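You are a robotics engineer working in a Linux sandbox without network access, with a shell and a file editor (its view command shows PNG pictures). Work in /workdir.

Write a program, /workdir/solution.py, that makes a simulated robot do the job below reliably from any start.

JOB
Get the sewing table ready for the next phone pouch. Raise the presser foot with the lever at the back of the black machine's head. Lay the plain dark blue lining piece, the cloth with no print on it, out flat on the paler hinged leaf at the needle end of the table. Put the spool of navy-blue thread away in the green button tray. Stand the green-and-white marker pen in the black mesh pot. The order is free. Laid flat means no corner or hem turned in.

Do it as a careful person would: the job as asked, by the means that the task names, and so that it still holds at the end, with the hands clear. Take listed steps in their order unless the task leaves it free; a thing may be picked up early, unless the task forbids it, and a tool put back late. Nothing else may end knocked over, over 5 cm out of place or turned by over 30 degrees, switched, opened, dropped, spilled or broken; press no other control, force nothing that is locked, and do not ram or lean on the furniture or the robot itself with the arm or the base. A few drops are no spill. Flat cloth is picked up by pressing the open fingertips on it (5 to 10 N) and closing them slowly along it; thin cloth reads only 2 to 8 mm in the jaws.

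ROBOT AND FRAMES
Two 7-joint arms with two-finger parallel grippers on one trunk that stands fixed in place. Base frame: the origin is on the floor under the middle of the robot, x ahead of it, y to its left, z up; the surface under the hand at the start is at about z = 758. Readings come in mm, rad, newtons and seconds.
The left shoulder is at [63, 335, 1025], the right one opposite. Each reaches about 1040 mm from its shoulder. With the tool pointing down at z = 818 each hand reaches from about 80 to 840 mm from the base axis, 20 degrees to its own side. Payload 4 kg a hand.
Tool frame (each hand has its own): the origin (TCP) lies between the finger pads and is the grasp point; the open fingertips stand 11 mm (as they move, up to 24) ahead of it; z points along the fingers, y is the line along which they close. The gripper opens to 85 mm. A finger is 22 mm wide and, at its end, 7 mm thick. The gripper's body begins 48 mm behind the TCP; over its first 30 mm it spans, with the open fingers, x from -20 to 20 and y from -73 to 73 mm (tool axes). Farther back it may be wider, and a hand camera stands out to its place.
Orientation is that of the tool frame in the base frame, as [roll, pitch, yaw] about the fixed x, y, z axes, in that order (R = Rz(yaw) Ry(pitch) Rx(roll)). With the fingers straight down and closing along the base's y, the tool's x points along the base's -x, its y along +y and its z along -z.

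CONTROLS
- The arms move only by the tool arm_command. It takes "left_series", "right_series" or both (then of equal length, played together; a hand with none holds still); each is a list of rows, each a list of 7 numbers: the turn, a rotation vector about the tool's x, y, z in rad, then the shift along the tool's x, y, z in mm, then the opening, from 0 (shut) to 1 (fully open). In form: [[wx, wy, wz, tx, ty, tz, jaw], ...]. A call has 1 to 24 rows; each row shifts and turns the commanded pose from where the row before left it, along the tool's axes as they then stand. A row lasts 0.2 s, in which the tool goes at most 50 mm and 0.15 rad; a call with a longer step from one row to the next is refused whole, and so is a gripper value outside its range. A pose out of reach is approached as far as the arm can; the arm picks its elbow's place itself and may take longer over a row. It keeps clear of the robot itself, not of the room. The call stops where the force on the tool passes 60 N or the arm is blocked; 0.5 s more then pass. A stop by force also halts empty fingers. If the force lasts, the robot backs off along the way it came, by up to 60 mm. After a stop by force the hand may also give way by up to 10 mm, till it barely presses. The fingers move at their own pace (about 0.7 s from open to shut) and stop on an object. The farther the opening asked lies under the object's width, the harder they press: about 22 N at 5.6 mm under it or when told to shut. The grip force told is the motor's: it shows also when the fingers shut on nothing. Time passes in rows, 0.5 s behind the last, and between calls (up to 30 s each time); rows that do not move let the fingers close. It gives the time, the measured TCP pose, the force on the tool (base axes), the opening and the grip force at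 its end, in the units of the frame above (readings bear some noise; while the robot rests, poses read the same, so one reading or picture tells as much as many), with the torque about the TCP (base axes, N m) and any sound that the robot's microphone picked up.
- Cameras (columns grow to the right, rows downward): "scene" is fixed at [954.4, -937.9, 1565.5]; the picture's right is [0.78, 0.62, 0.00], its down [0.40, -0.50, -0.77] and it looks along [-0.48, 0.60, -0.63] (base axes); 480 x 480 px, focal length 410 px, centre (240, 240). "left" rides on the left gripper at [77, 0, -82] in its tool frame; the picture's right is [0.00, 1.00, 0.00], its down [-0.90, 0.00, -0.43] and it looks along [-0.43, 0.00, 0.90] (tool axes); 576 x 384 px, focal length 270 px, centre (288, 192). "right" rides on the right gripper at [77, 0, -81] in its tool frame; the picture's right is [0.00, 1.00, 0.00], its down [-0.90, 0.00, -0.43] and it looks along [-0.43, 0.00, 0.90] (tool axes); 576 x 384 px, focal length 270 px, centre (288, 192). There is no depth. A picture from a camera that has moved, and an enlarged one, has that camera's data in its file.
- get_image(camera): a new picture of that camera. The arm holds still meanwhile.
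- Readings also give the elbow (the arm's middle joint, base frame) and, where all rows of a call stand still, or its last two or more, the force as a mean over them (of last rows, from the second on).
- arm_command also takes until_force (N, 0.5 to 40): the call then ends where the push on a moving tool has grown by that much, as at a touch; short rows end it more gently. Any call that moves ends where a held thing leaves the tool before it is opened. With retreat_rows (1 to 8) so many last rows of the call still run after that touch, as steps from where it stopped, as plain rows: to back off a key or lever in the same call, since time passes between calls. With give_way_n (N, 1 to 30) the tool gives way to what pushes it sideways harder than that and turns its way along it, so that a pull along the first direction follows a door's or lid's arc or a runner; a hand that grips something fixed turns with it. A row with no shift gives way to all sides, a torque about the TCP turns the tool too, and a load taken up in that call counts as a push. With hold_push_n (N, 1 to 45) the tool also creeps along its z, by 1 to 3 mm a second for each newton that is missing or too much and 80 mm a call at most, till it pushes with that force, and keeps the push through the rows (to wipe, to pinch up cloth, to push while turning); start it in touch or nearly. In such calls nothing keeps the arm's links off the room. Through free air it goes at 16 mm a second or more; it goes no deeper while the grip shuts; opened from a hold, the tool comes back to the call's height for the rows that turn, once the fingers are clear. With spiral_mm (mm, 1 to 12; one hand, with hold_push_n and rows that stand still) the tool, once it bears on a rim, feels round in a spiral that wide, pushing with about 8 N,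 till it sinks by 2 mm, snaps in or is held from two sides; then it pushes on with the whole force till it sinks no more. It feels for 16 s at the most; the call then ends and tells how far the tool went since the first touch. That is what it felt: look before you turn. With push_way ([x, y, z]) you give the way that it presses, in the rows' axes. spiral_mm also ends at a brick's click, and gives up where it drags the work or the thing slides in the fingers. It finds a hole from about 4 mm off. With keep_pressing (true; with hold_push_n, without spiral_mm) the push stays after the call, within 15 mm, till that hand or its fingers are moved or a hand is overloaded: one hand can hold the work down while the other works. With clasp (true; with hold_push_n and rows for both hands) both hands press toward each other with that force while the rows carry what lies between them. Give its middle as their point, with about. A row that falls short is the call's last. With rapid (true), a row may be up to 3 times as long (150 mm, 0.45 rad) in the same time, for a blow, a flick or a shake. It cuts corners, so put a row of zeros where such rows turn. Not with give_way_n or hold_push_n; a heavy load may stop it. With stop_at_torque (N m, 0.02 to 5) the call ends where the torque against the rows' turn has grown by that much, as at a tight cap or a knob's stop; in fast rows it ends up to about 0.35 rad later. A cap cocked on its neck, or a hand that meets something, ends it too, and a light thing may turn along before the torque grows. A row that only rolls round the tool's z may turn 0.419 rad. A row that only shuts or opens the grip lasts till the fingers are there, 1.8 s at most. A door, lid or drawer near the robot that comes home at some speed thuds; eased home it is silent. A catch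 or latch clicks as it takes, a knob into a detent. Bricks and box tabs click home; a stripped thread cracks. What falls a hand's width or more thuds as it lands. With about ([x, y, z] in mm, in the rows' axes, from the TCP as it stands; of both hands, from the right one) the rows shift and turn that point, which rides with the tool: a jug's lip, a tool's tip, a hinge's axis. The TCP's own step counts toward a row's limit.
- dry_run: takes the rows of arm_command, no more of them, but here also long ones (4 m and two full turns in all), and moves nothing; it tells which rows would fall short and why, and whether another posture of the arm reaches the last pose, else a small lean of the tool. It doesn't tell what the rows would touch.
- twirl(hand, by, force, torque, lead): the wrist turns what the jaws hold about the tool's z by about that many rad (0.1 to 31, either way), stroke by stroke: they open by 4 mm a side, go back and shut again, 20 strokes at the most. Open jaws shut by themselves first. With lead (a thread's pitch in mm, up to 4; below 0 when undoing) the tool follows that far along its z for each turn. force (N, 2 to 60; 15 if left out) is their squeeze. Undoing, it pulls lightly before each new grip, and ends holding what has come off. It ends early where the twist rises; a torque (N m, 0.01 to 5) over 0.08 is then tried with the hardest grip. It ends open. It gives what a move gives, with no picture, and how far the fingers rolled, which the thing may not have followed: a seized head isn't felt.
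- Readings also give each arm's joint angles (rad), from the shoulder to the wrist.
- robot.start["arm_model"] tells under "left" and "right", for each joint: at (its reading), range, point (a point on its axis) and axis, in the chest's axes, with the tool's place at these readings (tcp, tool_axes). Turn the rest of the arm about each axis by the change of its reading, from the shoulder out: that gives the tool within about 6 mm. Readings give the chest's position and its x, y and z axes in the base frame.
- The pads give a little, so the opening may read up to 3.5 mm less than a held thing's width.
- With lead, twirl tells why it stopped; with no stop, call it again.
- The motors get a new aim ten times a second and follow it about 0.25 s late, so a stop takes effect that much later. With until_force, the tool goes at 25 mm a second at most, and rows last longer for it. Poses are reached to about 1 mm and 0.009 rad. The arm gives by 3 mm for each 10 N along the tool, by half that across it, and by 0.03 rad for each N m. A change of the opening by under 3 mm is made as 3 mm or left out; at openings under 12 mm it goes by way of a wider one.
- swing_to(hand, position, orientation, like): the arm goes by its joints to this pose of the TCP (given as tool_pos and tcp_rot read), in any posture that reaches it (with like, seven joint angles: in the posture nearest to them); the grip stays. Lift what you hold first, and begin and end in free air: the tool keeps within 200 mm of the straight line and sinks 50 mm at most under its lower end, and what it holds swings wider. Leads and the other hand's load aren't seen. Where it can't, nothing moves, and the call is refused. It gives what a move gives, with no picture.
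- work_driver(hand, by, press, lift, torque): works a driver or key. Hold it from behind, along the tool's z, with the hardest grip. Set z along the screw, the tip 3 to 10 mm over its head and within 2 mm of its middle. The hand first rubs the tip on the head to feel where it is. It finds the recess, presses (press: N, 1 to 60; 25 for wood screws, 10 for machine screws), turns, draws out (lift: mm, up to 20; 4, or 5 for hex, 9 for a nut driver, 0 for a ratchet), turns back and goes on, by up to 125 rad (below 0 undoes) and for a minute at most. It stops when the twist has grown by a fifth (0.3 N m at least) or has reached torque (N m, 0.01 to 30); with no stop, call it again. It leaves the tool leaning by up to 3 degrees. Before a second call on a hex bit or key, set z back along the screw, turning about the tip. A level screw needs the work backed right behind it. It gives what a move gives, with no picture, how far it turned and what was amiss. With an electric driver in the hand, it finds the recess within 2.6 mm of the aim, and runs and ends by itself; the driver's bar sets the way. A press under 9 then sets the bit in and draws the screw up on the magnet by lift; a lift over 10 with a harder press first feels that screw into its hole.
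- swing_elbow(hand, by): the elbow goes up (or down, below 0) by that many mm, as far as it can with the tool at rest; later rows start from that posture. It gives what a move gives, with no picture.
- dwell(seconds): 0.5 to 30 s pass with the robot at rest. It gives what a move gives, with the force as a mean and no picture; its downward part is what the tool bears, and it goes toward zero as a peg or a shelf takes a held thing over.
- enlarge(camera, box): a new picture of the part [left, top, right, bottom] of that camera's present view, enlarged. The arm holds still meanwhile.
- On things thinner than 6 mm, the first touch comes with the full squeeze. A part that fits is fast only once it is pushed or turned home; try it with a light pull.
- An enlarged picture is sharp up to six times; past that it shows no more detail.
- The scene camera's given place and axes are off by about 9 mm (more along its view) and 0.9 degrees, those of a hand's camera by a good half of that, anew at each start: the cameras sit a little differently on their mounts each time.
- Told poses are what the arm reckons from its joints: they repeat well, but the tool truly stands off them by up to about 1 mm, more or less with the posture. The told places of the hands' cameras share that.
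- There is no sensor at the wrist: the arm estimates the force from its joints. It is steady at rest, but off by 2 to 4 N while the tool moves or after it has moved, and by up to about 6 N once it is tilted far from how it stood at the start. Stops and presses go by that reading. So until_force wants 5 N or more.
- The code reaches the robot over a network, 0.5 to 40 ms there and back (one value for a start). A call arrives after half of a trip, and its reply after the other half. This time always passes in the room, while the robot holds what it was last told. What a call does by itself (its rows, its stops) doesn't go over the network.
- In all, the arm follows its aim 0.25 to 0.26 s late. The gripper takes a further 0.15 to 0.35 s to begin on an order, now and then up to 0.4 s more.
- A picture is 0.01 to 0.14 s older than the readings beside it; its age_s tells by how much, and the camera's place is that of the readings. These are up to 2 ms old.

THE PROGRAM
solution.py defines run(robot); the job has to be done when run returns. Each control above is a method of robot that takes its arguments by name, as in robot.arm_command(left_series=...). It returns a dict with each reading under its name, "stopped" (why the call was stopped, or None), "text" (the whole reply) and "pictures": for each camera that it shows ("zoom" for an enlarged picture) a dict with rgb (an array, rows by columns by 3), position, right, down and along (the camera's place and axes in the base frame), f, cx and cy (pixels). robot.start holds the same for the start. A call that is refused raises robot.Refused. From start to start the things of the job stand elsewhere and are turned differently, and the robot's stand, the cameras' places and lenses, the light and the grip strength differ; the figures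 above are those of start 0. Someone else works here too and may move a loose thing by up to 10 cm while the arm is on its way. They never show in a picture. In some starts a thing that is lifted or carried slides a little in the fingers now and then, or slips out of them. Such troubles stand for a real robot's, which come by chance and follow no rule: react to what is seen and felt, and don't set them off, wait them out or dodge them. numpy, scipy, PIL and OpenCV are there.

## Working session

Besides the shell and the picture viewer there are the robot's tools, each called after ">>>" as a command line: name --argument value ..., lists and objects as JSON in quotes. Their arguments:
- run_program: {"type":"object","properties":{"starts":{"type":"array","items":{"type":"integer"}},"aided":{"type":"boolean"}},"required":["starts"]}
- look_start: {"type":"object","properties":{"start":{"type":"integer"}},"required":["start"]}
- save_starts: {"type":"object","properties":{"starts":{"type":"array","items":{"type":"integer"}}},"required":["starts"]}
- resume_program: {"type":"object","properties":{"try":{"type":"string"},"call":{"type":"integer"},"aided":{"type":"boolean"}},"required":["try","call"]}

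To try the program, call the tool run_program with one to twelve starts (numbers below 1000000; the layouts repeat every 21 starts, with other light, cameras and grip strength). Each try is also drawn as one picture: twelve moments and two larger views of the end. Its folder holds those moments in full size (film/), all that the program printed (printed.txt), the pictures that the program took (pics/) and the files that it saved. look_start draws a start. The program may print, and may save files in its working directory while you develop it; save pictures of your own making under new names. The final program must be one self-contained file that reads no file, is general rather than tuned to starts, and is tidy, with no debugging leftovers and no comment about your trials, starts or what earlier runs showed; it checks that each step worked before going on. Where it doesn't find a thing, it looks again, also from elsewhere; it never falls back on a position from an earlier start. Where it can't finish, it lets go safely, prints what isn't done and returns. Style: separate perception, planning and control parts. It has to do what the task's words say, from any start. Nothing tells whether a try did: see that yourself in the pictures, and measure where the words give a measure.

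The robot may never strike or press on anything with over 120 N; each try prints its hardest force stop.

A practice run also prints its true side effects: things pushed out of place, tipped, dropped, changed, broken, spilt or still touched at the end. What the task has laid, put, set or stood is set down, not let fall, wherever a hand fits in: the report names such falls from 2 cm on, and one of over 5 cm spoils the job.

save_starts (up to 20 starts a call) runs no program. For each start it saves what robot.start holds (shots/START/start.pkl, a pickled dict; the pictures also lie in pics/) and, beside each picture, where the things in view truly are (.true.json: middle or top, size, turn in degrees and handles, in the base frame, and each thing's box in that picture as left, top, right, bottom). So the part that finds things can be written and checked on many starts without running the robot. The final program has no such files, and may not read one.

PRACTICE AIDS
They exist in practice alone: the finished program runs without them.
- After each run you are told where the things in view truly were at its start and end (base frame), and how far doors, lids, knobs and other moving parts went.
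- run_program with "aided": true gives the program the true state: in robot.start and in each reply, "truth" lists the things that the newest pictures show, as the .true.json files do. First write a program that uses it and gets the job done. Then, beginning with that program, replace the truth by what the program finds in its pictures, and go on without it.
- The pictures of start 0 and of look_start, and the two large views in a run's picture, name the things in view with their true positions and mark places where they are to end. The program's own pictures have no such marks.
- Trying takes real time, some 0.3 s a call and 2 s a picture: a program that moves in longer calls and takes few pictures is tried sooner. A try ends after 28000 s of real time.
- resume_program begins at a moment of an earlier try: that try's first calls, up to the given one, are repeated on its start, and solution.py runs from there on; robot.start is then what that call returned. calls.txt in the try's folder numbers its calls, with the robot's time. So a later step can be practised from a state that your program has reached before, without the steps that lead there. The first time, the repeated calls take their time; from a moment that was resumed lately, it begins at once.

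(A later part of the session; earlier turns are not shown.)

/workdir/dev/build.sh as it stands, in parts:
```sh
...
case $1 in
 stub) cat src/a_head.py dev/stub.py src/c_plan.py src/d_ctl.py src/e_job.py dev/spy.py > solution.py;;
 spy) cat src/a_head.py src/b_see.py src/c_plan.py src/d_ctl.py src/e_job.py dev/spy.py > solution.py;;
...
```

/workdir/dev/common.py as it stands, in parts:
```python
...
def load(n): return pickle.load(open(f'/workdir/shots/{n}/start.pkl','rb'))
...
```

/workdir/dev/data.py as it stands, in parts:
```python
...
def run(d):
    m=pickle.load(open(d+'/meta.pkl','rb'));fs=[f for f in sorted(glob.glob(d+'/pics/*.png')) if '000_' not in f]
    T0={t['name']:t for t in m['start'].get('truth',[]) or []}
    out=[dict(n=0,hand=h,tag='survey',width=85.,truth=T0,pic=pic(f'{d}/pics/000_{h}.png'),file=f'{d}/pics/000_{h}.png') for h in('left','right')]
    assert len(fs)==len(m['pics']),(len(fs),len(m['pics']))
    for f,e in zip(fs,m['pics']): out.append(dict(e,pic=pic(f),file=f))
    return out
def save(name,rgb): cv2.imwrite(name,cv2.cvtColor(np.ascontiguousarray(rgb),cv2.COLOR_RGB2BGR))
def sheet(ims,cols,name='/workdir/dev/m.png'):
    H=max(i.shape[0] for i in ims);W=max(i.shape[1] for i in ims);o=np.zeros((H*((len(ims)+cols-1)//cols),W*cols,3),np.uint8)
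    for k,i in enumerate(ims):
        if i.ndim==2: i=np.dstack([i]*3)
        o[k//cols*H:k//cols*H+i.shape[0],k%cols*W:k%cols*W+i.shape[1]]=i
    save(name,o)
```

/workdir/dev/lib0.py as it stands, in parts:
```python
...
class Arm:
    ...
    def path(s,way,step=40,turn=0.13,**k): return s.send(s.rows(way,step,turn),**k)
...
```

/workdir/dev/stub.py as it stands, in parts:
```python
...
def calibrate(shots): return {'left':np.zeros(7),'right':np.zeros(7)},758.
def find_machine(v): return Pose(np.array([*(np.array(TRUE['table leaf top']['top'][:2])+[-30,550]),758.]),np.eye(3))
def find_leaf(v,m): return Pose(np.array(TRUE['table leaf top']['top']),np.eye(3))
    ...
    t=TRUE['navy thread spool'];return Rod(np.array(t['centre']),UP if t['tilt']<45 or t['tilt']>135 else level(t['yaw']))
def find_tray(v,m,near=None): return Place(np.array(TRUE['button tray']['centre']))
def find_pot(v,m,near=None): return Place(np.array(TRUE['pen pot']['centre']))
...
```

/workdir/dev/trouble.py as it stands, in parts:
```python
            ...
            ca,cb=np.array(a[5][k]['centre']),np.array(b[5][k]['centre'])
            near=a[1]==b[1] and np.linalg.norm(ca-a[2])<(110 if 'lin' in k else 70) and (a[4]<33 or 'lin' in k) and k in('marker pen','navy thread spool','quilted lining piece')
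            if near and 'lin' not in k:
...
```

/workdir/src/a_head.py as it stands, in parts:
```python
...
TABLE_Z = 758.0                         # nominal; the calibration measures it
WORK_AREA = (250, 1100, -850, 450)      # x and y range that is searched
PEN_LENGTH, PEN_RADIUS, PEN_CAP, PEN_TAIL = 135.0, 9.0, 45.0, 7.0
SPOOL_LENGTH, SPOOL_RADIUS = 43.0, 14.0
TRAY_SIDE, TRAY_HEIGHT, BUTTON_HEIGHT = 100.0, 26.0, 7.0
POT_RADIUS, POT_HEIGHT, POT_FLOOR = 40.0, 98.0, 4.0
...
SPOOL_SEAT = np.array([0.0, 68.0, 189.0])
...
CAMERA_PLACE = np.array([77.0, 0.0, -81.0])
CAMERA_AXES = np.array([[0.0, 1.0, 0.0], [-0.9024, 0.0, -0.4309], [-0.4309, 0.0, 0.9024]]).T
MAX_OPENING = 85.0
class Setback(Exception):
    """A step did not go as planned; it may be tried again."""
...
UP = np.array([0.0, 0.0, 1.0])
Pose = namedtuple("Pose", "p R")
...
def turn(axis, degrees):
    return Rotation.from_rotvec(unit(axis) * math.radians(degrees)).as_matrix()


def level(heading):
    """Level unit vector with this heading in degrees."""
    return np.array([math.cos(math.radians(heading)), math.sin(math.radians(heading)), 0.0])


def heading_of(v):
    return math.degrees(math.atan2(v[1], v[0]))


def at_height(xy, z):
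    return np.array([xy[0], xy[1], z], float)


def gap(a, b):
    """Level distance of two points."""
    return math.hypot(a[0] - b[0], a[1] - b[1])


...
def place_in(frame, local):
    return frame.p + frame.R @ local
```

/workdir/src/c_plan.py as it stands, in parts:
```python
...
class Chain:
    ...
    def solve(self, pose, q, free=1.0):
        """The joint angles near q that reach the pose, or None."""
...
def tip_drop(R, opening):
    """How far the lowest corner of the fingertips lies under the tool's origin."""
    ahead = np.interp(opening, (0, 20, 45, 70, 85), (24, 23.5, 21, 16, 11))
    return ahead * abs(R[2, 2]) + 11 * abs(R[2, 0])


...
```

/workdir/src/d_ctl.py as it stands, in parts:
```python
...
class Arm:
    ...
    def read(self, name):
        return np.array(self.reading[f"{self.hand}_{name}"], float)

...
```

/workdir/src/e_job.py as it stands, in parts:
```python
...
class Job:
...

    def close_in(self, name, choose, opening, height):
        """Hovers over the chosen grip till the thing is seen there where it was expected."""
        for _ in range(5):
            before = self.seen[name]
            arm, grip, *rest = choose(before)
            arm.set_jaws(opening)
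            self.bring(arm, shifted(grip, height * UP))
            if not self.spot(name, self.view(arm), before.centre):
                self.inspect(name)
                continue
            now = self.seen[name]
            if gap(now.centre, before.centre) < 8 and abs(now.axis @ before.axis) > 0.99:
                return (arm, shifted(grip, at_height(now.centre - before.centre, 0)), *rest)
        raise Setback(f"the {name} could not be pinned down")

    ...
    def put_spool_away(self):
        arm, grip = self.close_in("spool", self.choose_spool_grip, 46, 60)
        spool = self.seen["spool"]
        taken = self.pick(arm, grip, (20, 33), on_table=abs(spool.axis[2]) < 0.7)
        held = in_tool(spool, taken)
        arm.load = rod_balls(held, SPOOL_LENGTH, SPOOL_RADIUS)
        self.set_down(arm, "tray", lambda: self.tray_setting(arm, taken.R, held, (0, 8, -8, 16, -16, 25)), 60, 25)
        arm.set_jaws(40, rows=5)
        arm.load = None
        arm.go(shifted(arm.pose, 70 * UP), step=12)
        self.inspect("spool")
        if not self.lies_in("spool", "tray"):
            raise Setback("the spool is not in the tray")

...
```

View /workdir/dev/m.png

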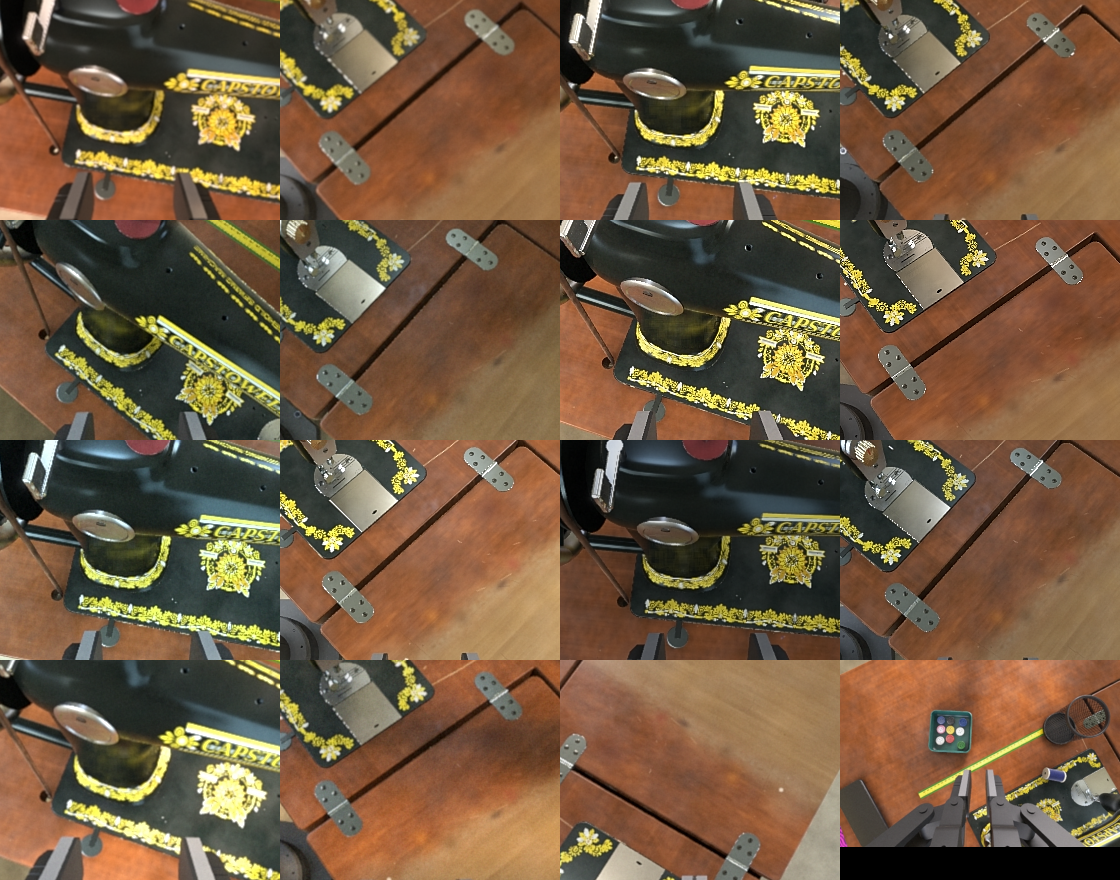

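```bash
cd /workdir; python3 - <<'E'
import re
s=open('src/c_plan.py').read()
s=s.replace('''    ahead = np.interp(opening, (0, 20, 45, 70, 85), (24, 23.5, 21, 16, 11))
    return ahead * abs(R[2, 2]) + 11 * abs(R[2, 0])''','''    return tip_ahead(opening) * abs(R[2, 2]) + 11 * abs(R[2, 0])''')
open('src/c_plan.py','w').write(s)
s=open('src/a_head.py').read()
s+='''def tip_ahead(opening):
    """How far the fingertips stand ahead of the tool's origin."""
    return float(np.interp(opening, (0, 20, 45, 70, 85), (24, 23.5, 21, 16, 11)))


'''
open('src/a_head.py','w').write(s)
E
cat > src/b1.py <<'E'
# ======================================================================================
# Perception
# ======================================================================================

class Camera:
    """The geometry of one picture from a hand camera.

    The mount corrects the told camera: a shift (mm), a turn (mrad) and a zoom (per mille).
    """

    def __init__(self, picture, mount):
        told = np.array([picture[name] for name in ("right", "down", "along")], float).T
        tool_axes = told @ CAMERA_AXES.T
        self.tool = Pose(picture["position"] - tool_axes @ CAMERA_PLACE, tool_axes)
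        self.eye = picture["position"] + told @ mount[:3]
        self.axes = told @ Rotation.from_rotvec(mount[3:6] / 1000).as_matrix()
        self.focal = picture["f"] * (1 + mount[6] / 1000)
        self.middle = np.array([picture["cx"], picture["cy"]]) - 0.5

    def project(self, points):
        seen = (points - self.eye) @ self.axes
        return seen[..., :2] / np.maximum(seen[..., 2:], 1.0) * self.focal + self.middle

    def on_level(self, pixels, z):
        """Where the rays through the pixels meet the level plane at z."""
        rays = np.c_[(pixels - self.middle) / self.focal, np.ones(len(pixels))] @ self.axes.T
        return self.eye + rays * ((z - self.eye[2]) / np.minimum(rays[:, 2:], -1e-3))


class View(Camera):
    """A picture as layers of colour likeness, with the hand's own fingers masked out."""

    def __init__(self, picture, opening, mount, table_z):
        super().__init__(picture, mount)
        self.rgb, self.table_z = picture["rgb"], table_z
        self.clear = self.finger_mask(opening)
        self.layers = colour_layers(self.rgb)

    def finger_mask(self, opening):
        half, tip = opening / 2, tip_ahead(opening)
        pad = [(12, half, tip + 1), (12, half + 9, tip + 1), (12, half, tip - 40), (12, half + 14, tip - 40)]
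        link = [(15, half, tip - 36), (15, half + 30, tip - 33), (20, half + 42, -55), (20, 8, -55)]
        palm = [(30, -35, -52), (30, 35, -52), (30, -35, -62), (30, 35, -62)]
        clear = np.ones(self.rgb.shape[:2], np.uint8)
        for part, side in itertools.product((pad, link, palm), (-1, 1)):
            corners = np.array([(front * x, side * y, z) for x, y, z in part for front in (-1, 1)], float)
            pixels = self.project(corners @ self.tool.R.T + self.tool.p)
            cv2.fillConvexPoly(clear, cv2.convexHull(np.round(pixels).astype(np.int32)), 0)
        return cv2.erode(clear, np.ones((7, 7), np.uint8)).astype(np.float32)

    def sample(self, image, points):
        """The image's values at a 2-d array of points, and whether each of them is in sight."""
        pixels = self.project(points).astype(np.float32)
        return cv2.remap(image, pixels, None, cv2.INTER_LINEAR), cv2.remap(self.clear, pixels, None, cv2.INTER_NEAREST)


def ramp(values, none, full):
    return np.clip((values - none) / (full - none), 0, 1)


def colour_layers(rgb):
    """For each colour that matters, how like it each pixel is, from 0 to 1."""
    red, green, blue = np.log(cv2.GaussianBlur(rgb.astype(np.float32), (0, 0), 0.7) + 8).transpose(2, 0, 1)
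    r, b = red - green, blue - green
    wood = (r > 0.2) & (b < -0.2)
    light = green - (np.median(green[wood]) if wood.mean() > 0.03 else math.log(95))
    neutral = ramp(np.abs(r), 0.3, 0.18) * ramp(np.abs(b), 0.36, 0.24)
    return {
        "teal": ramp(r, -0.2, -0.45) * ramp(b, -0.45, -0.3) * ramp(b, 0.35, 0.2),
        "green": ramp(r, -0.1, -0.3) * ramp(b, -0.2, -0.38) * ramp(light, 0.9, 0.7),
        "blue": ramp(b, 0.2, 0.45) * ramp(r, -0.05, -0.25),
        "navy": ramp(b, 0.1, 0.25) * ramp(r, -0.45, -0.3) * ramp(r, 0.35, 0.2) * ramp(light, 0.75, 0.5),
        "gold": ramp(b, -0.3, -0.8) * ramp(r, 0.32, 0.2) * ramp(r, -0.3, -0.15) * ramp(light, -0.1, 0.3),
        "white": neutral * ramp(light, 0.1, 0.55),
        "black": ramp(r, 0.32, 0.14) * ramp(r, -0.35, -0.2) * ramp(b, 0.45, 0.3) * ramp(light, 0.35, -0.05),
        "red wood": ramp(r, 0.25, 0.42) * ramp(b, -0.1, -0.25),
        "pale wood": ramp(r, 0.42, 0.3) * ramp(r, 0.0, 0.12) * ramp(b, -0.15, -0.28) * ramp(light, -0.4, 0.0),
    }


def level_grid(area, pitch, z):
    """Points over an area (x and y range) at a height: rows along x, columns along y."""
    x, y = np.meshgrid(np.arange(area[0], area[1], pitch), np.arange(area[2], area[3], pitch), indexing="ij")
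    return np.dstack([x, y, np.full(x.shape, float(z))])


# ---- calibration of the hand cameras ------------------------------------------------------

def peak_offset(values):
    """The place of a sharp peak within its 3 x 3 neighbourhood; None for a flat one or a ridge."""
    slope = np.array([values[2, 1] - values[0, 1], values[1, 2] - values[1, 0]]) / 2
    mixed = (values[2, 2] + values[0, 0] - values[0, 2] - values[2, 0]) / 4
    bend = np.array([[values[2, 1] + values[0, 1] - 2 * values[1, 1], mixed],
                     [mixed, values[1, 2] + values[1, 0] - 2 * values[1, 1]]])
    return -np.linalg.solve(bend, slope) if np.linalg.eigvalsh(bend).max() < -0.008 else None


def matching_spots(first, second, size=14, reach=18):
    """Cells of two overhead maps, each an image and its mask, that show the same spots."""
    shared = cv2.erode(first[1] & second[1], np.ones((2 * size + 5, 2 * size + 5), np.uint8))
    wide = size + reach
    shared[:wide], shared[-wide:], shared[:, :wide], shared[:, -wide:] = 0, 0, 0, 0
    corners = cv2.goodFeaturesToTrack(first[0], 120, 0.002, 16, mask=shared, blockSize=9)
    pairs = []
    for j, i in [] if corners is None else corners[:, 0].astype(int):
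        fit = cv2.matchTemplate(second[0][i - wide:i + wide + 1, j - wide:j + wide + 1],
                                first[0][i - size:i + size + 1, j - size:j + size + 1], cv2.TM_CCOEFF_NORMED)
        a, b = np.unravel_index(fit.argmax(), fit.shape)
        if fit[a, b] > 0.85 and min(a, b) > 0 and max(a, b) < 2 * reach:
            offset = peak_offset(fit[a - 1:a + 2, b - 1:b + 2])
            if offset is not None:
                pairs.append([(i, j), (i + a - reach + offset[0], j + b - reach + offset[1])])
    return np.array(pairs, float).reshape(-1, 2, 2)


def calibrate(shots, pitch=1.5):
    """Each camera's mount and the table's height, such that all pictures agree on the table's top."""
    grid = level_grid(WORK_AREA, pitch, TABLE_Z)
    cameras, maps = [], []
    for _, picture in shots:
        view = View(picture, MAX_OPENING, np.zeros(7), TABLE_Z)
        view.clear = cv2.erode(view.clear, np.ones((25, 25), np.uint8))
        grey, seen = view.sample(cv2.cvtColor(view.rgb, cv2.COLOR_RGB2GRAY), grid)
        cameras.append(Camera(picture, np.zeros(7)))
        near = np.linalg.norm(grid - view.eye, axis=2) < 750
        maps.append((cv2.GaussianBlur(grey, (0, 0), 1), (seen * near).astype(np.uint8)))
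    links = []
    for pair in itertools.combinations(range(len(shots)), 2):
        cells = matching_spots(maps[pair[0]], maps[pair[1]])
        points = grid[0, 0] + np.dstack([cells * pitch, np.zeros(cells.shape[:2])])
        links.append([(k, cameras[k].project(points[:, side])) for side, k in enumerate(pair)])

    def unpack(values):
        return {"left": values[:7], "right": values[7:14]}, TABLE_Z + values[14]

    def misfits(values):
        mounts, z = unpack(values)
        now = [Camera(picture, mounts[hand]) for hand, picture in shots]
        return np.vstack([now[a].on_level(p, z) - now[b].on_level(q, z) for (a, p), (b, q) in links])[:, :2]

    spread = np.array(2 * [4, 4, 7, 7, 7, 7, 4] + [8], float)
    values = np.zeros(15)
    for scale in (10, 6, 3, 2, 1, 1):
        weights = 1 / scale / (1 + (np.linalg.norm(misfits(values), axis=1, keepdims=True) / scale) ** 2)
        values = least_squares(lambda v: np.r_[(misfits(v) * weights).ravel(), v / spread], values, max_nfev=4).x
    if (np.linalg.norm(misfits(values), axis=1) < 2).sum() < 100:
        raise Setback("the pictures of the table do not agree")
    return unpack(values)


E
cat > /tmp/c.py <<'E'
import sys,time; sys.path.insert(0,'/workdir/dev')
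from data import *
exec(open('/workdir/src/a_head.py').read()+open('/workdir/src/b1.py').read())
import os
cal={};acc=[];ims=[]
for d in sorted(glob.glob('/workdir/runs/009*')+glob.glob('/workdir/runs/010*')):
    R=run(d);shots=[(e['hand'],e['pic']) for e in R if e['tag'].startswith('survey')]
    t=time.time();m,z=calibrate(shots);print(d[-8:],len(shots),m['left'].round(1),m['right'].round(1),round(z,1),round(time.time()-t,1))
    pickle.dump((m,z),open(d+'/cal.pkl','wb'))
    M=np.array(R[-1]['truth']['table leaf top']['top'])+[-30,550,0]
    g=level_grid((M[0]-130,M[0]+130,M[1]-260,M[1]+260),0.5,760)
    for h,p in shots:
        v=View(p,85,m[h],z);a,s=v.sample(v.rgb,g);a=a.astype(np.float32);a[s==0]=np.nan;acc.append(a[::1,::1].astype(np.float16)) if len(acc)<66 else 0
    if d.endswith('start2'):
      for e in [R[3]]+[e for e in R if 'close_in' in e['tag'] or 'set_down' in e['tag']][0:6:1][::4]+[e for e in R if 'set_down' in e['tag']][-3:-2]:
        v=View(e['pic'],e['width'],m[e['hand']],z);im=v.rgb.copy();im[cv2.Canny((v.clear*255).astype(np.uint8),50,100)>0]=(255,0,255);ims.append(im[170:])
import warnings;warnings.simplefilter('ignore')
A=np.stack(acc);med=np.concatenate([np.nanmedian(A[:,i:i+40].astype(np.float32),0) for i in range(0,520,40)])
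med=np.nan_to_num(med).astype(np.uint8)
for k in range(-250,260,50): cv2.putText(med,str(k),((k+260)*2-10,12),0,.4,(255,255,255));med[14:22,(k+260)*2]=255
for k in range(-100,110,50): cv2.putText(med,str(k),(0,(k+130)*2),0,.4,(255,255,255));med[(k+130)*2,25:35]=255
sheet(ims,2,'/tmp/a.png');a=cv2.imread('/tmp/a.png')[...,::-1];o=np.zeros((520+a.shape[0],1152,3),np.uint8);o[:520,:1040]=med;o[520:]=a;save('/workdir/dev/m.png',o)
np.save('/tmp/med.npy',med)
E
python3 /tmp/c.py
```

```text
9_start0 11 [-5.9 -0.8 -0.4 -4.2 -1.8  2.5 -1.3] [-2.1  2.3  2.5  2.  -3.8  2.4 -4.8] 759.1 1.9
_start12 11 [-2.   2.5  5.8  7.8 -3.8 -6.1  4.1] [-0.8 -3.1  9.7  9.8  0.4  1.1 -4.4] 758.9 2.0
_start10 11 [ 0.3 10.8 -9.2  0.2 14.  -0.1 -1. ] [-0.9 -2.6  0.6 -7.  -0.7 -1.4 -4.7] 759.8 1.9
_start14 11 [ 3.6  4.5  4.3  3.  -0.5  1.  -7.9] [-3.4  0.4 -8.4 -2.9 -1.6 -1.8 -0.9] 758.4 1.8
_start15 11 [ 5.   1.7  1.   6.3 -8.7  2.  -7.5] [ 0.1  0.4  2.7 12.7  4.8  1.4 -5.3] 757.4 1.8
_start16 11 [-4.2  0.4  8.6  0.5  7.6  0.4 -0.7] [ 2.1 -3.1 -2.   2.5 -6.2  0.   6.1] 757.3 1.9
0_start2 11 [-5.2  1.1  4.9  2.9  5.2 -2.  -8.3] [-2.8  1.  -6.3 -8.7 -5.5  4.2  3.4] 759.5 1.9
_start20 11 [-3.2 -0.9 -3.7 -2.6 -4.4  1.   4.2] [-4.  -1.8 -8.6 -0.7 -7.2 -0.2 -3.9] 758.0 1.7
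0_start5 11 [ 4.   8.9 12.9 -0.9 -9.2 -5.9  1. ] [ 0.8  0.   5.8  2.8  4.  10.  -3.2] 757.0 1.9
0_start7 11 [  3.8   4.3   2.   -2.6  -6.9  -2.2 -10.3] [ -1.1   6.3 -10.9   0.1   4.9   4.9  -0.9] 760.3 1.9
```

View /workdir/dev/m.png

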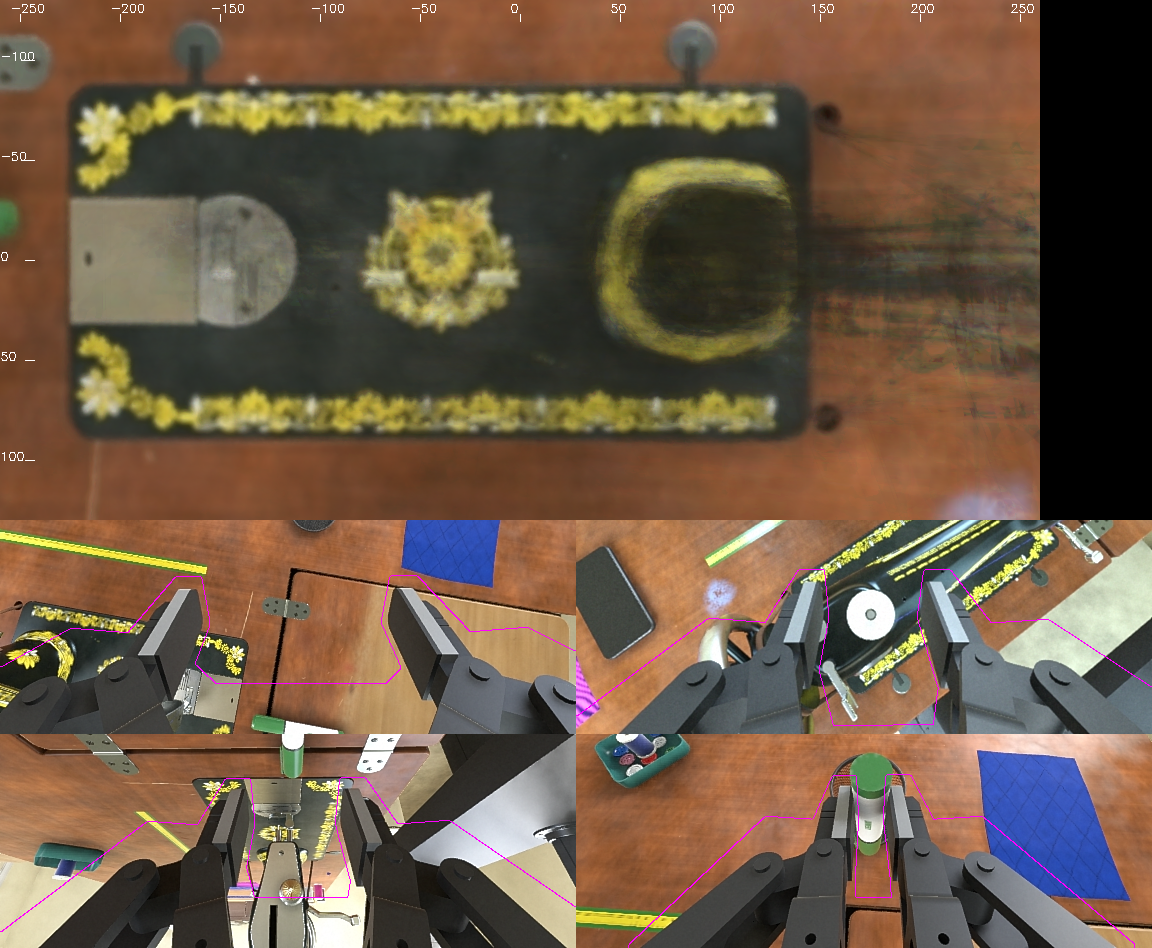

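```bash
cd /workdir; python3 - <<'E'
s=open('src/b1.py').read()
s=s.replace('''        pad = [(12, half, tip + 1), (12, half + 9, tip + 1), (12, half, tip - 40), (12, half + 14, tip - 40)]
        link = [(15, half, tip - 36), (15, half + 30, tip - 33), (20, half + 42, -55), (20, 8, -55)]
        palm = [(30, -35, -52), (30, 35, -52), (30, -35, -62), (30, 35, -62)]
''','''        pad = [(11, half, tip), (11, half + 7, tip), (11, half, tip - 40), (11, half + 14, tip - 35)]
        link = [(13, half + 6, tip - 42), (13, half + 30, tip - 42), (18, half + 38, -60), (18, 8, -66)]
        palm = [(20, 0, -68), (20, 35, -68), (30, 0, -75), (30, 35, -75)]
''').replace('np.ones((7, 7), np.uint8)).astype','np.ones((5, 5), np.uint8)).astype')
open('src/b1.py','w').write(s)
E
cat > src/b2.py <<'E'
# ---- templates: what a thing should look like ---------------------------------------------
# A template lists (layer, points, weight). The points are in the thing's own frame, with z
# counted from the table; a weight under zero marks points that should not have that colour.

def patch(xs, ys, z):
    return np.array(list(itertools.product(xs, ys, [z])), float)


def rings(radii, z, count=32):
    return np.array([r * level(360 * k / count) + z * UP for r in radii for k in range(count)])


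def frame_points(half_x, half_y, z, count=9):
    """Points on the sides of a rectangle, without its corners."""
    spread = np.linspace(-0.8, 0.8, count)
    return np.vstack([patch(spread * half_x, (-half_y, half_y), z), patch((-half_x, half_x), spread * half_y, z)])


def both_sides(*values):
    return [side * value for value in values for side in (-1, 1)]


span = np.linspace
BED_MEDAL = np.array([0.0, -40.0, 0.0])
BED = (
    ("gold", patch(both_sides(70, 75, 80), span(-160, 125, 20), 1) - BED_MEDAL, 1.0),
    ("gold", patch(both_sides(60, 51, 42), span(-125, 30, 8), 1) - BED_MEDAL, -0.5),
    ("gold", rings((8, 16, 24), 1, 10), 0.4),
    ("red wood", patch(both_sides(85.5, 87, 88), span(-210, 130, 14), 1) - BED_MEDAL, -0.4),
    ("red wood", patch(both_sides(89, 90, 91.5), span(-210, 130, 14), 1) - BED_MEDAL, 0.4),
    ("red wood", patch(span(-78, 78, 14), (-222, -223.5, -224.5), 1) - BED_MEDAL, -0.4),
    ("red wood", patch(span(-78, 78, 14), (-225.5, -226.5, -228), 1) - BED_MEDAL, 0.4),
)
LEAF = (
    ("pale wood", patch(span(-155, 155, 16), span(-140, 140, 15), 0), 1.0),
    ("red wood", patch(span(-150, 150, 12), span(100, 150, 6), 0), -0.3),
    ("red wood", patch(span(-150, 150, 12), span(160, 220, 6), 0), 0.3),
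    ("red wood", patch(span(130, 158, 6), span(-130, 130, 12), 0), -0.3),
    ("red wood", patch(span(166, 194, 6), span(-130, 130, 12), 0), 0.3),
)
LINING_FACE = patch(span(-92, 92, 17), span(-67, 67, 13), 1)
LINING = (
    ("blue", LINING_FACE, 0.5),
    ("blue", np.vstack([frame_points(100 - d, 75 - d, 1) for d in (2, 5, 9)]), 0.5),
    ("blue", np.vstack([frame_points(100 + d, 75 + d, 1) for d in (2, 5, 9)]), -0.7),
)
TRAY = (
    ("teal", np.vstack([frame_points(half, half, TRAY_HEIGHT) for half in (46, 48.5)]), 1.0),
    ("teal", np.vstack([frame_points(half, half, TRAY_HEIGHT) for half in (52, 55)]), -0.3),
    ("teal", np.vstack([frame_points(half, half, 0) for half in (48, 51)]), -0.3),
)
POT = (
    ("black", rings((38, 39.5), POT_HEIGHT - 2, 48), 0.7),
    ("black", rings((31, 44, 46), POT_HEIGHT, 24), -0.7),
    ("black", rings((12, 26, 36), POT_FLOOR, 16), 0.5),
    ("black", rings((44, 48), 0, 24), -0.5),
)
PEN_CAP_MIDDLE = (PEN_LENGTH - PEN_CAP) / 2
LYING_PEN = (
    ("green", patch(span(-20, 20, 9), (-5, 0, 5), PEN_RADIUS), 0.5),
    ("white", patch(span(-100, -25, 16), (-4, 0, 4), PEN_RADIUS), 0.4),
    ("green", patch((-110, -107), (-4, 0, 4), PEN_RADIUS), 0.1),
    ("green", patch(span(-20, 20, 9), both_sides(12, 15), PEN_RADIUS), -0.3),
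    ("white", patch(span(-100, -25, 9), both_sides(11, 14), PEN_RADIUS), -0.2),
    ("green", patch((-32, -28, -25, 26, 29), (-4, 0, 4), PEN_RADIUS), -0.2),
)
LYING_SPOOL = (
    ("navy", patch(span(-15, 15, 7), span(-9, 9, 5), SPOOL_RADIUS), 0.9),
    ("white", patch(both_sides(20.5), span(-10, 10, 7), SPOOL_RADIUS), 0.3),
    ("navy", frame_points(26, 18, SPOOL_RADIUS), -0.8),
)


def standing_spool(foot):
    """The template of a spool that stands at that height: its top flange, with the hole in it."""
    top = foot + SPOOL_LENGTH
    return (("white", rings((6, 9, 12, 13), top, 16), 1.0), ("white", rings((15, 16, 18), top, 16), -0.8),
            ("white", rings((0.5, 1.5), top, 4), -0.1))


# ---- fitting the templates ----------------------------------------------------------------

class Overhead:
    """The table's top from above, merged from several views; what stands up from it fades out."""

    def __init__(self, views, names, pitch=1.0):
        self.table_z, self.pitch = views[0].table_z, pitch
        grid = level_grid(WORK_AREA, pitch, self.table_z + 1)
        self.origin, self.layers = grid[0, 0], {}
        for name in names:
            values, seen = np.array([view.sample(view.layers[name], grid) for view in views]).swapaxes(0, 1)
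            seen *= [np.linalg.norm(grid - view.eye, axis=2) < 750 for view in views]
            self.layers[name] = (values * seen).sum(axis=0) / np.maximum(seen.sum(axis=0), 1)
        self.clear = seen.max(axis=0)

    def project(self, points):
        return (points - self.origin)[..., 1::-1] / self.pitch

    sample = View.sample


def agreement(view, template, placements):
    """How well the view shows the template at each placement (x, y, heading in degrees)."""
    if len(placements) > 4000:
        return np.concatenate([agreement(view, template, part) for part in np.array_split(placements, 2)])
    x, y, heading = placements.T[:, :, None]
    cos, sin = np.cos(np.radians(heading)), np.sin(np.radians(heading))
    total = 0.0
    for layer, points, weight in template:
        u, v, z = points.T
        world = np.dstack(np.broadcast_arrays(x + cos * u - sin * v, y + sin * u + cos * v, view.table_z + z))
        values, seen = view.sample(view.layers[layer], world)
        total = total + weight * (values * seen).sum(axis=1) / np.maximum(seen.sum(axis=1), 0.4 * len(points))
    return total


def around(xy, reach):
    """The part of the work area near a place; all of it if no place is given."""
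    return WORK_AREA if xy is None else (xy[0] - reach, xy[0] + reach, xy[1] - reach, xy[1] + reach)


def seeds(view, layer, z, area, pitch, grow=0):
    """Places of the area within a distance of that colour."""
    grid = level_grid(area, pitch, view.table_z + z)
    values, seen = view.sample(view.layers[layer], grid)
    size = 2 * round(grow / pitch) + 1
    return grid[cv2.dilate((values * seen > 0.4).astype(np.uint8), np.ones((size, size), np.uint8)) > 0][:, :2]


def best_fit(view, template, places, headings, pitch, swivel):
    """The best score and its placement, refined from the places and headings in steps of pitch and swivel."""
    if not len(places):
        return -1.0, np.zeros(3)
    placements = np.c_[np.repeat(places, len(headings), axis=0), np.tile(headings, len(places))]
    placements = placements[np.argsort(-agreement(view, template, placements))[:8]]
    moves = np.array(list(itertools.product((0, -1, 1), repeat=3))) * (pitch, pitch, swivel)
    for scale in (0.6, 0.5, 0.3, 0.3, 0.15, 0.15, 0.08, 0.04):
        tried = placements[:, None] + scale * moves
        scores = agreement(view, template, tried.reshape(-1, 3)).reshape(len(tried), -1)
        placements = tried[np.arange(len(tried)), scores.argmax(axis=1)]
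    return scores.max(), placements[scores.max(axis=1).argmax()]


# ---- the things ---------------------------------------------------------------------------

# Where a thing was seen, how well it fitted, and its axis: the pen's toward its cap.
Sighting = namedtuple("Sighting", "centre axis score")


def sighting(view, fit, z, least, upright=False):
    score, (x, y, heading) = fit
    return Sighting(np.array([x, y, view.table_z + z]), UP if upright else level(heading), score) if score > least else None


def find_machine(overhead):
    """The machine's frame, from the gold border and the edges of its bed."""
    score, (x, y, heading) = best_fit(overhead, BED, seeds(overhead, "gold", 1, WORK_AREA, 6), range(0, 360, 4), 6, 3)
    if score < LEAST(0.9):
        return None
    axes = turn(UP, heading)
    return Pose(np.array([x, y, overhead.table_z]) - axes @ BED_MEDAL, axes)


def find_leaf(overhead, machine):
    """The middle of the pale wood beyond the machine's needle end."""
    places = seeds(overhead, "pale wood", 0, WORK_AREA, 12)
    places = places[(places - machine.p[:2]) @ machine.R[:2, 1] < -300]
    return sighting(overhead, best_fit(overhead, LEAF, places, [heading_of(machine.R[:, 0])], 12, 0), 0, LEAST(0.7))


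def find_lining(view, machine, near=None):
    places = seeds(view, "blue", 1, around(near, 160), 14)
    return sighting(view, best_fit(view, LINING, places, range(0, 180, 12), 14, 12), 1, LEAST(0.6))


def find_tray(view, machine, near=None):
    places = seeds(view, "teal", TRAY_HEIGHT, around(near, 160), 6, grow=20)
    return sighting(view, best_fit(view, TRAY, places, range(0, 90, 10), 6, 10), 0, LEAST(0.5), upright=True)


def find_pot(view, machine, near=None):
    places = seeds(view, "black", POT_FLOOR, around(near, 160), 3, grow=6)
    return sighting(view, best_fit(view, POT, places, [0], 3, 0), 0, LEAST(0.45), upright=True)


def find_pen(view, machine, near=None):
    """A pen that lies on the table."""
    places = seeds(view, "green", PEN_RADIUS, around(near, 210), 5)
    cap = sighting(view, best_fit(view, LYING_PEN, places, range(0, 360, 8), 5, 8), PEN_RADIUS, LEAST(0.55))
    return cap and cap._replace(centre=cap.centre - PEN_CAP_MIDDLE * cap.axis)


def find_standing_spool(view, foot, area):
    places = seeds(view, "white", foot + SPOOL_LENGTH, area, 3, grow=3)
    fit = best_fit(view, standing_spool(foot), places, [0], 3, 0)
    return sighting(view, fit, foot + SPOOL_LENGTH / 2, LEAST(0.55), upright=True)


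def find_lying_spool(view, area):
    places = seeds(view, "navy", SPOOL_RADIUS, area, 4)
    return sighting(view, best_fit(view, LYING_SPOOL, places, range(0, 180, 15), 4, 15), SPOOL_RADIUS, LEAST(0.55))


E
cat > dev/ev.py <<'E'
import sys,time; sys.path.insert(0,'/workdir/dev')
from data import *
exec('\n'.join(open('/workdir/src/'+f).read() for f in('a_head.py','b1.py','b2.py')))
LEAST=lambda x:-.5
D={}
def add(k,*v): D.setdefault(k,[]).append(v)
def vis(v,P):
    return v.sample(v.clear,np.array(P,float)[None])[1].mean()
for d in sorted(glob.glob('/workdir/runs/009*')+glob.glob('/workdir/runs/010*')):
    R=run(d);m,z=pickle.load(open(d+'/cal.pkl','rb'));V=[View(e['pic'],e['width'],m[e['hand']],z) for e in R]
    M=np.array(R[-1]['truth']['table leaf top']['top'])+[-30,550,0]
    t=time.time();o=Overhead(V[:11],('gold','red wood','pale wood'));mc=find_machine(o);lf=find_leaf(o,mc)
    print(d[-8:],mc.p-M,round(heading_of(mc.R[:,0]),2),round(agreement(o,BED,np.array([[*place_in(mc,BED_MEDAL)[:2],heading_of(mc.R[:,0])]]))[0],2),lf.centre-M,round(lf.score,2),round(time.time()-t,1))
    for e,v in zip(R,V):
        T=e['truth'];tag=e['tag'].replace('/view/picture','').replace('/picture','')
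        for k,n,f in(('lining','quilted lining piece',lambda:find_lining(v,mc)),('tray','button tray',lambda:find_tray(v,mc)),('pot','pen pot',lambda:find_pot(v,mc)),('pen','marker pen',lambda:find_pen(v,mc)),
             ('pin','navy thread spool',lambda:find_standing_spool(v,189,around(place_in(mc,SPOOL_SEAT),12))),('stand','navy thread spool',lambda:find_standing_spool(v,7,WORK_AREA)),('lie','navy thread spool',lambda:find_lying_spool(v,WORK_AREA))):
            if n not in T: continue
            t=time.time();s=f();c=np.array(T[n]['centre'])
            there={'pen':c[2]<770,'pin':abs(c[2]-968)<3,'stand':abs(c[2]-787)<3,'lie':c[2]<778}.get(k,True)
            add(k,-1 if s is None else s.score,999 if s is None or not there else gap(s.centre,c),there and vis(v,c+rings((30,),0,8))>.9 and np.linalg.norm(c-v.eye)<600,d[-7:]+'/%d'%e['n'],tag,time.time()-t,None if s is None else (s.centre-c)[:2])
pickle.dump(D,open('/tmp/ev.pkl','wb'))
for k,L in D.items():
    ok=[l for l in L if l[1]<12 and l[2]];bad=sorted([l for l in L if l[1]>=12],key=lambda l:-l[0]);miss=[l for l in L if l[2] and l[1]>=12]
    if ok: print(k,'n',len(ok),'score',np.percentile([l[0] for l in ok],[0,5,25,50,100]),'err',np.percentile([l[1] for l in ok],[50,90,100]),'bias',np.mean([l[6] for l in ok],0),'miss',len(miss),'t',round(np.mean([l[5] for l in L]),2))
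    print('   false',[(round(float(l[0]),2),int(l[1]),l[3]) for l in bad[:5]])
E
time python3 dev/ev.py
```

```text
9_start0 [ 0.46 -2.7   1.15] 0.0 0.8 [  46.12 -545.08    1.15] 1.29 2.5
_start12 [ 1.1  -1.54  0.91] 0.0 0.87 [  45.08 -552.08    0.91] 1.43 2.3
_start10 [-0.08  0.    1.77] 0.0 0.99 [  44.8  -566.32    1.77] 1.25 2.4
_start14 [ 0.61 -1.62  0.37] 0.24 0.88 [  45.72 -546.64    0.37] 1.39 2.4
_start15 [ 0.23 -3.28 -0.57] -0.21 0.76 [  47.36 -544.28   -0.57] 1.36 2.4
_start16 [ 1.1  -1.52 -0.73] 0.0 0.9 [  45.8  -552.     -0.73] 1.39 2.5
0_start2 [ 0.08 -2.46  1.47] 0.12 0.77 [  46.12 -545.08    1.47] 1.33 2.5
_start20 [ 1.67 -1.6  -0.05] 0.24 0.85 [  46.12 -543.68   -0.05] 1.34 2.5
0_start5 [  0.6  -66.82  -0.95] 179.8 0.66 [-248.08  231.36   -0.95] 0.52 2.7
0_start7 [-0.94 -1.54  2.33] 0.0 0.83 [  44.24 -545.      2.33] 1.38 2.6
lining n 44 score [0.79 0.88 0.92 0.94 0.98] err [1.78 3.9  7.85] bias [-1.09  1.42] miss 0 t 0.03
   false [(0.91, 36, '_start5/20'), (0.66, 14, '_start2/20'), (0.66, 37, 'start10/68'), (0.65, 32, 'start10/0'), (0.64, 14, 'start12/80')]
tray n 50 score [0.37 0.48 0.63 0.73 0.9 ] err [ 7.19 10.24 10.46] bias [-5.03 -1.89] miss 23 t 0.04
   false [(0.95, 16, 'start20/95'), (0.92, 20, '_start0/71'), (0.92, 21, 'start12/55'), (0.86, 15, 'start12/0'), (0.83, 17, 'start15/7')]
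pot n 64 score [0.38 0.57 0.7  0.75 0.87] err [2.05 4.93 9.84] bias [-1.77  0.08] miss 2 t 0.12
   false [(0.69, 13, 'start16/16'), (0.63, 398, 'start10/3'), (0.61, 24, 'start14/20'), (0.53, 677, 'start15/38'), (0.52, 963, 'start20/69')]
pen n 83 score [0.65 0.68 0.77 0.89 0.99] err [2.5  6.76 7.67] bias [-1.2  -0.84] miss 2 t 0.03
   false [(0.74, 999, 'start20/95'), (0.73, 999, '_start5/95'), (0.73, 999, 'start15/76'), (0.72, 999, '_start2/92'), (0.72, 999, 'start14/81')]
pin n 40 score [0.46 0.48 0.68 0.74 0.94] err [2.08 4.24 9.3 ] bias [-0.53 -0.7 ] miss 5 t 0.0
   false [(0.43, 999, 'start14/73'), (0.33, 999, 'start14/75'), (0.28, 209, '_start5/16'), (0.27, 206, '_start5/9'), (-1.0, 999, '_start0/0')]
stand n 14 score [0.65 0.65 0.68 0.73 0.82] err [1.24 2.1  2.27] bias [-0.38 -0.39] miss 8 t 0.05
   false [(0.95, 999, 'start14/18'), (0.93, 999, 'start20/0'), (0.89, 999, 'start16/16'), (0.86, 999, 'start12/16'), (0.86, 999, 'start15/20')]
lie n 1 score [1.18 1.18 1.18 1.18 1.18] err [7.47 7.47 7.47] bias [-6.92 -2.8 ] miss 1 t 0.02
   false [(1.13, 999, '_start0/9'), (1.1, 12, '_start7/44'), (1.08, 999, '_start5/0'), (1.07, 999, 'start16/0'), (1.04, 999, 'start10/9')]
real	1m38.276s
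user	1m39.617s
sys	0m5.913s
```

```bash
cd /workdir; cat > /tmp/c.py <<'E'
import sys,time; sys.path.insert(0,'/workdir/dev')
from data import *
exec('\n'.join(open('/workdir/src/'+f).read() for f in('a_head.py','b1.py','b2.py')))
ims=[]
def draw(v,c,lines,layer,half=75):
    u=v.project(np.array(c,float));k=half*v.focal/np.linalg.norm(v.eye-c);A=np.array([[140/k,0,140-u[0]*140/k],[0,140/k,140-u[1]*140/k]])
    a=cv2.warpAffine(v.rgb,A,(280,280),flags=cv2.INTER_CUBIC);b=np.dstack([cv2.warpAffine((v.layers[layer]*255).astype(np.uint8),A,(280,280))]*3)
    for P in lines:
        for p in v.project(P)@A[:,:2].T+A[:,2]: cv2.circle(a,tuple(p.round().astype(int).tolist()),1,(255,0,255),-1)
    ims.extend([a,b])
for d,n in(('010_start20',95),('010_start15',7),('009_start12',55),('010_start5',46)):
    R=run('runs/'+d);m,z=pickle.load(open('runs/'+d+'/cal.pkl','rb'));e=min(R,key=lambda e:abs(e['n']-n));v=View(e['pic'],e['width'],m[e['hand']],z)
    t=e['truth']['button tray'];c=at_height(t['centre'],758);Q=turn(UP,t['yaw'])
    draw(v,c+13*UP,[frame_points(50,50,26)@Q.T+c,frame_points(50,50,0,3)@Q.T+c],'teal',90)
for d,n in(('010_start16',16),('010_start14',20)):
    R=run('runs/'+d);m,z=pickle.load(open('runs/'+d+'/cal.pkl','rb'));e=min(R,key=lambda e:abs(e['n']-n));v=View(e['pic'],e['width'],m[e['hand']],z)
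    c=at_height(e['truth']['pen pot']['centre'],758);draw(v,c+50*UP,[rings((40,),98)+c,rings((40,),0,8)+c],'black',90)
d='runs/010_start5';R=run(d);m,z=pickle.load(open(d+'/cal.pkl','rb'));V=[View(e['pic'],e['width'],m[e['hand']],z) for e in R[:11]]
o=Overhead(V,('gold','red wood','pale wood'));im=(np.dstack([o.layers[k] for k in('red wood','gold','pale wood')])*255).astype(np.uint8)
cv2.rectangle(im,(-650+850,370-250),(-350+850,690-250),(255,255,255),1)
sheet(ims,4,'/tmp/a.png');a=cv2.imread('/tmp/a.png')[...,::-1];save('dev/m.png',np.vstack([a,im[40:520,100:1220]]))
E
python3 /tmp/c.py
```

```text
(no output)
```

View /workdir/dev/m.png

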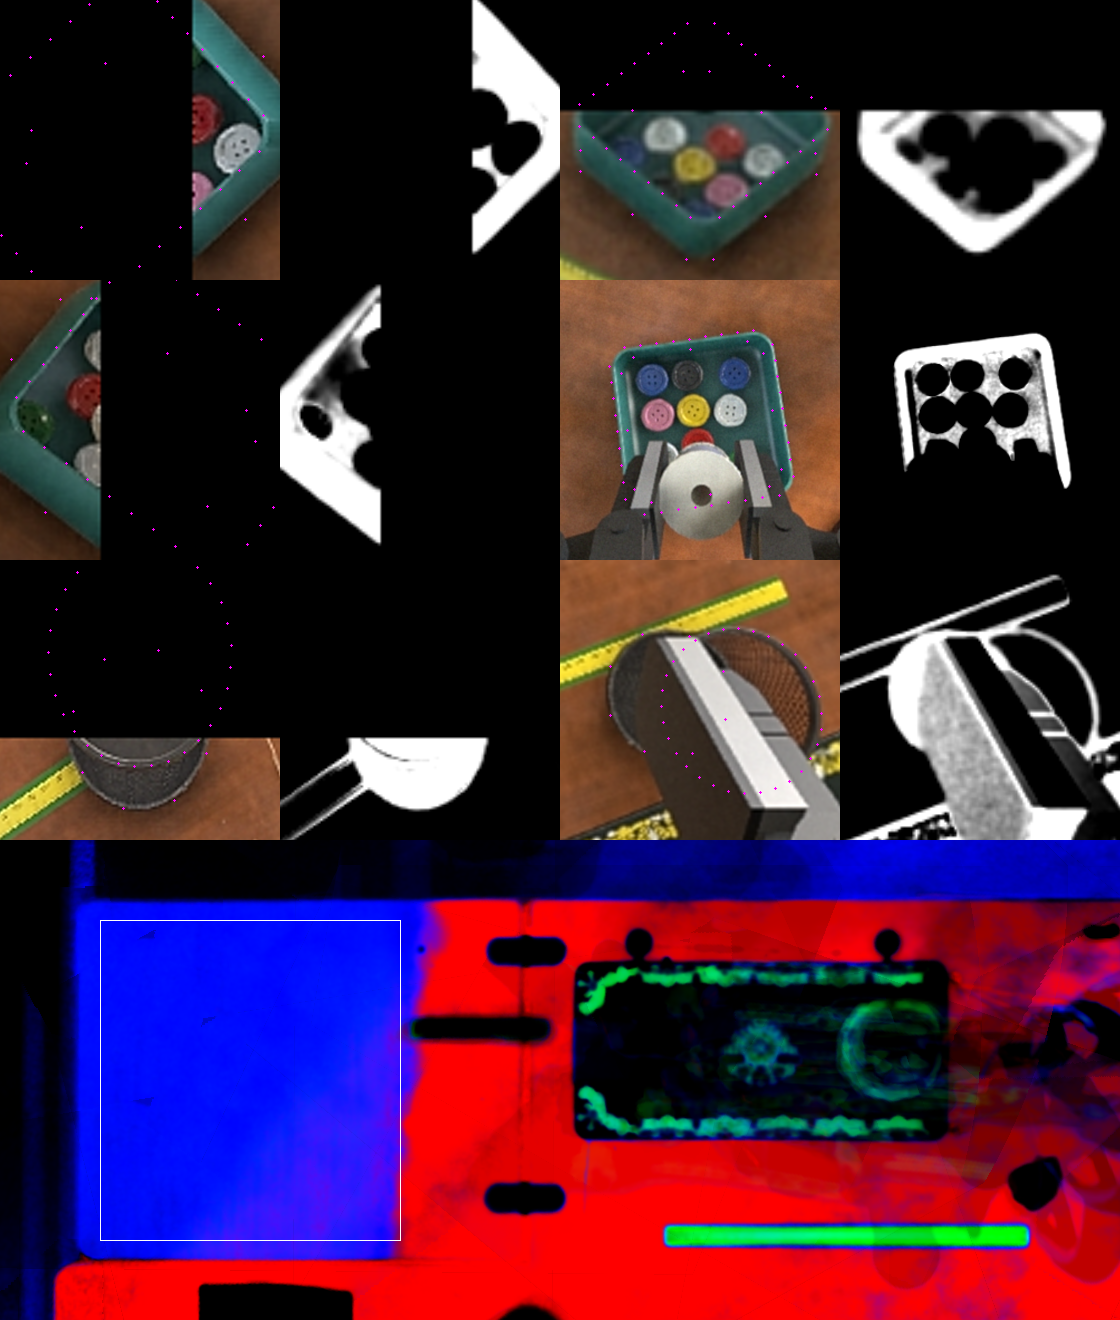

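```bash
cd /workdir; cat > /tmp/c.py <<'E'
import sys,time; sys.path.insert(0,'/workdir/dev')
from data import *
exec('\n'.join(open('/workdir/src/'+f).read() for f in('a_head.py','b1.py','b2.py')))
G=[];W=[];N=[]
for d in sorted(glob.glob('runs/010*')):
    R=run(d);m,z=pickle.load(open(d+'/cal.pkl','rb'))
    for e in R:
        if e['n']==R[5]['n']:
            v=View(e['pic'],e['width'],m[e['hand']],z);c=np.array(e['truth']['marker pen']['centre']);P=(c+np.arange(-76,77,2)[:,None]*[0,1,0]+[0,0,6])[None]
            G.append(v.sample(v.layers['green'],P)[0][0]);W.append(v.sample(v.layers['white'],P)[0][0])
print(''.join(str(int(x*9.9)) for x in np.mean(G,0)));print(''.join(str(int(x*9.9)) for x in np.mean(W,0)));print(''.join('|' if a%20==0 else ' ' for a in range(-76,77,2)))
E
python3 /tmp/c.py
```

```text
00001799200000000000000000000000000000000000000005999999999999999999999710000
00000000499999999999999999999999999999999999999950000000000000000000000000000
        |         |         |         |         |         |         |        
```

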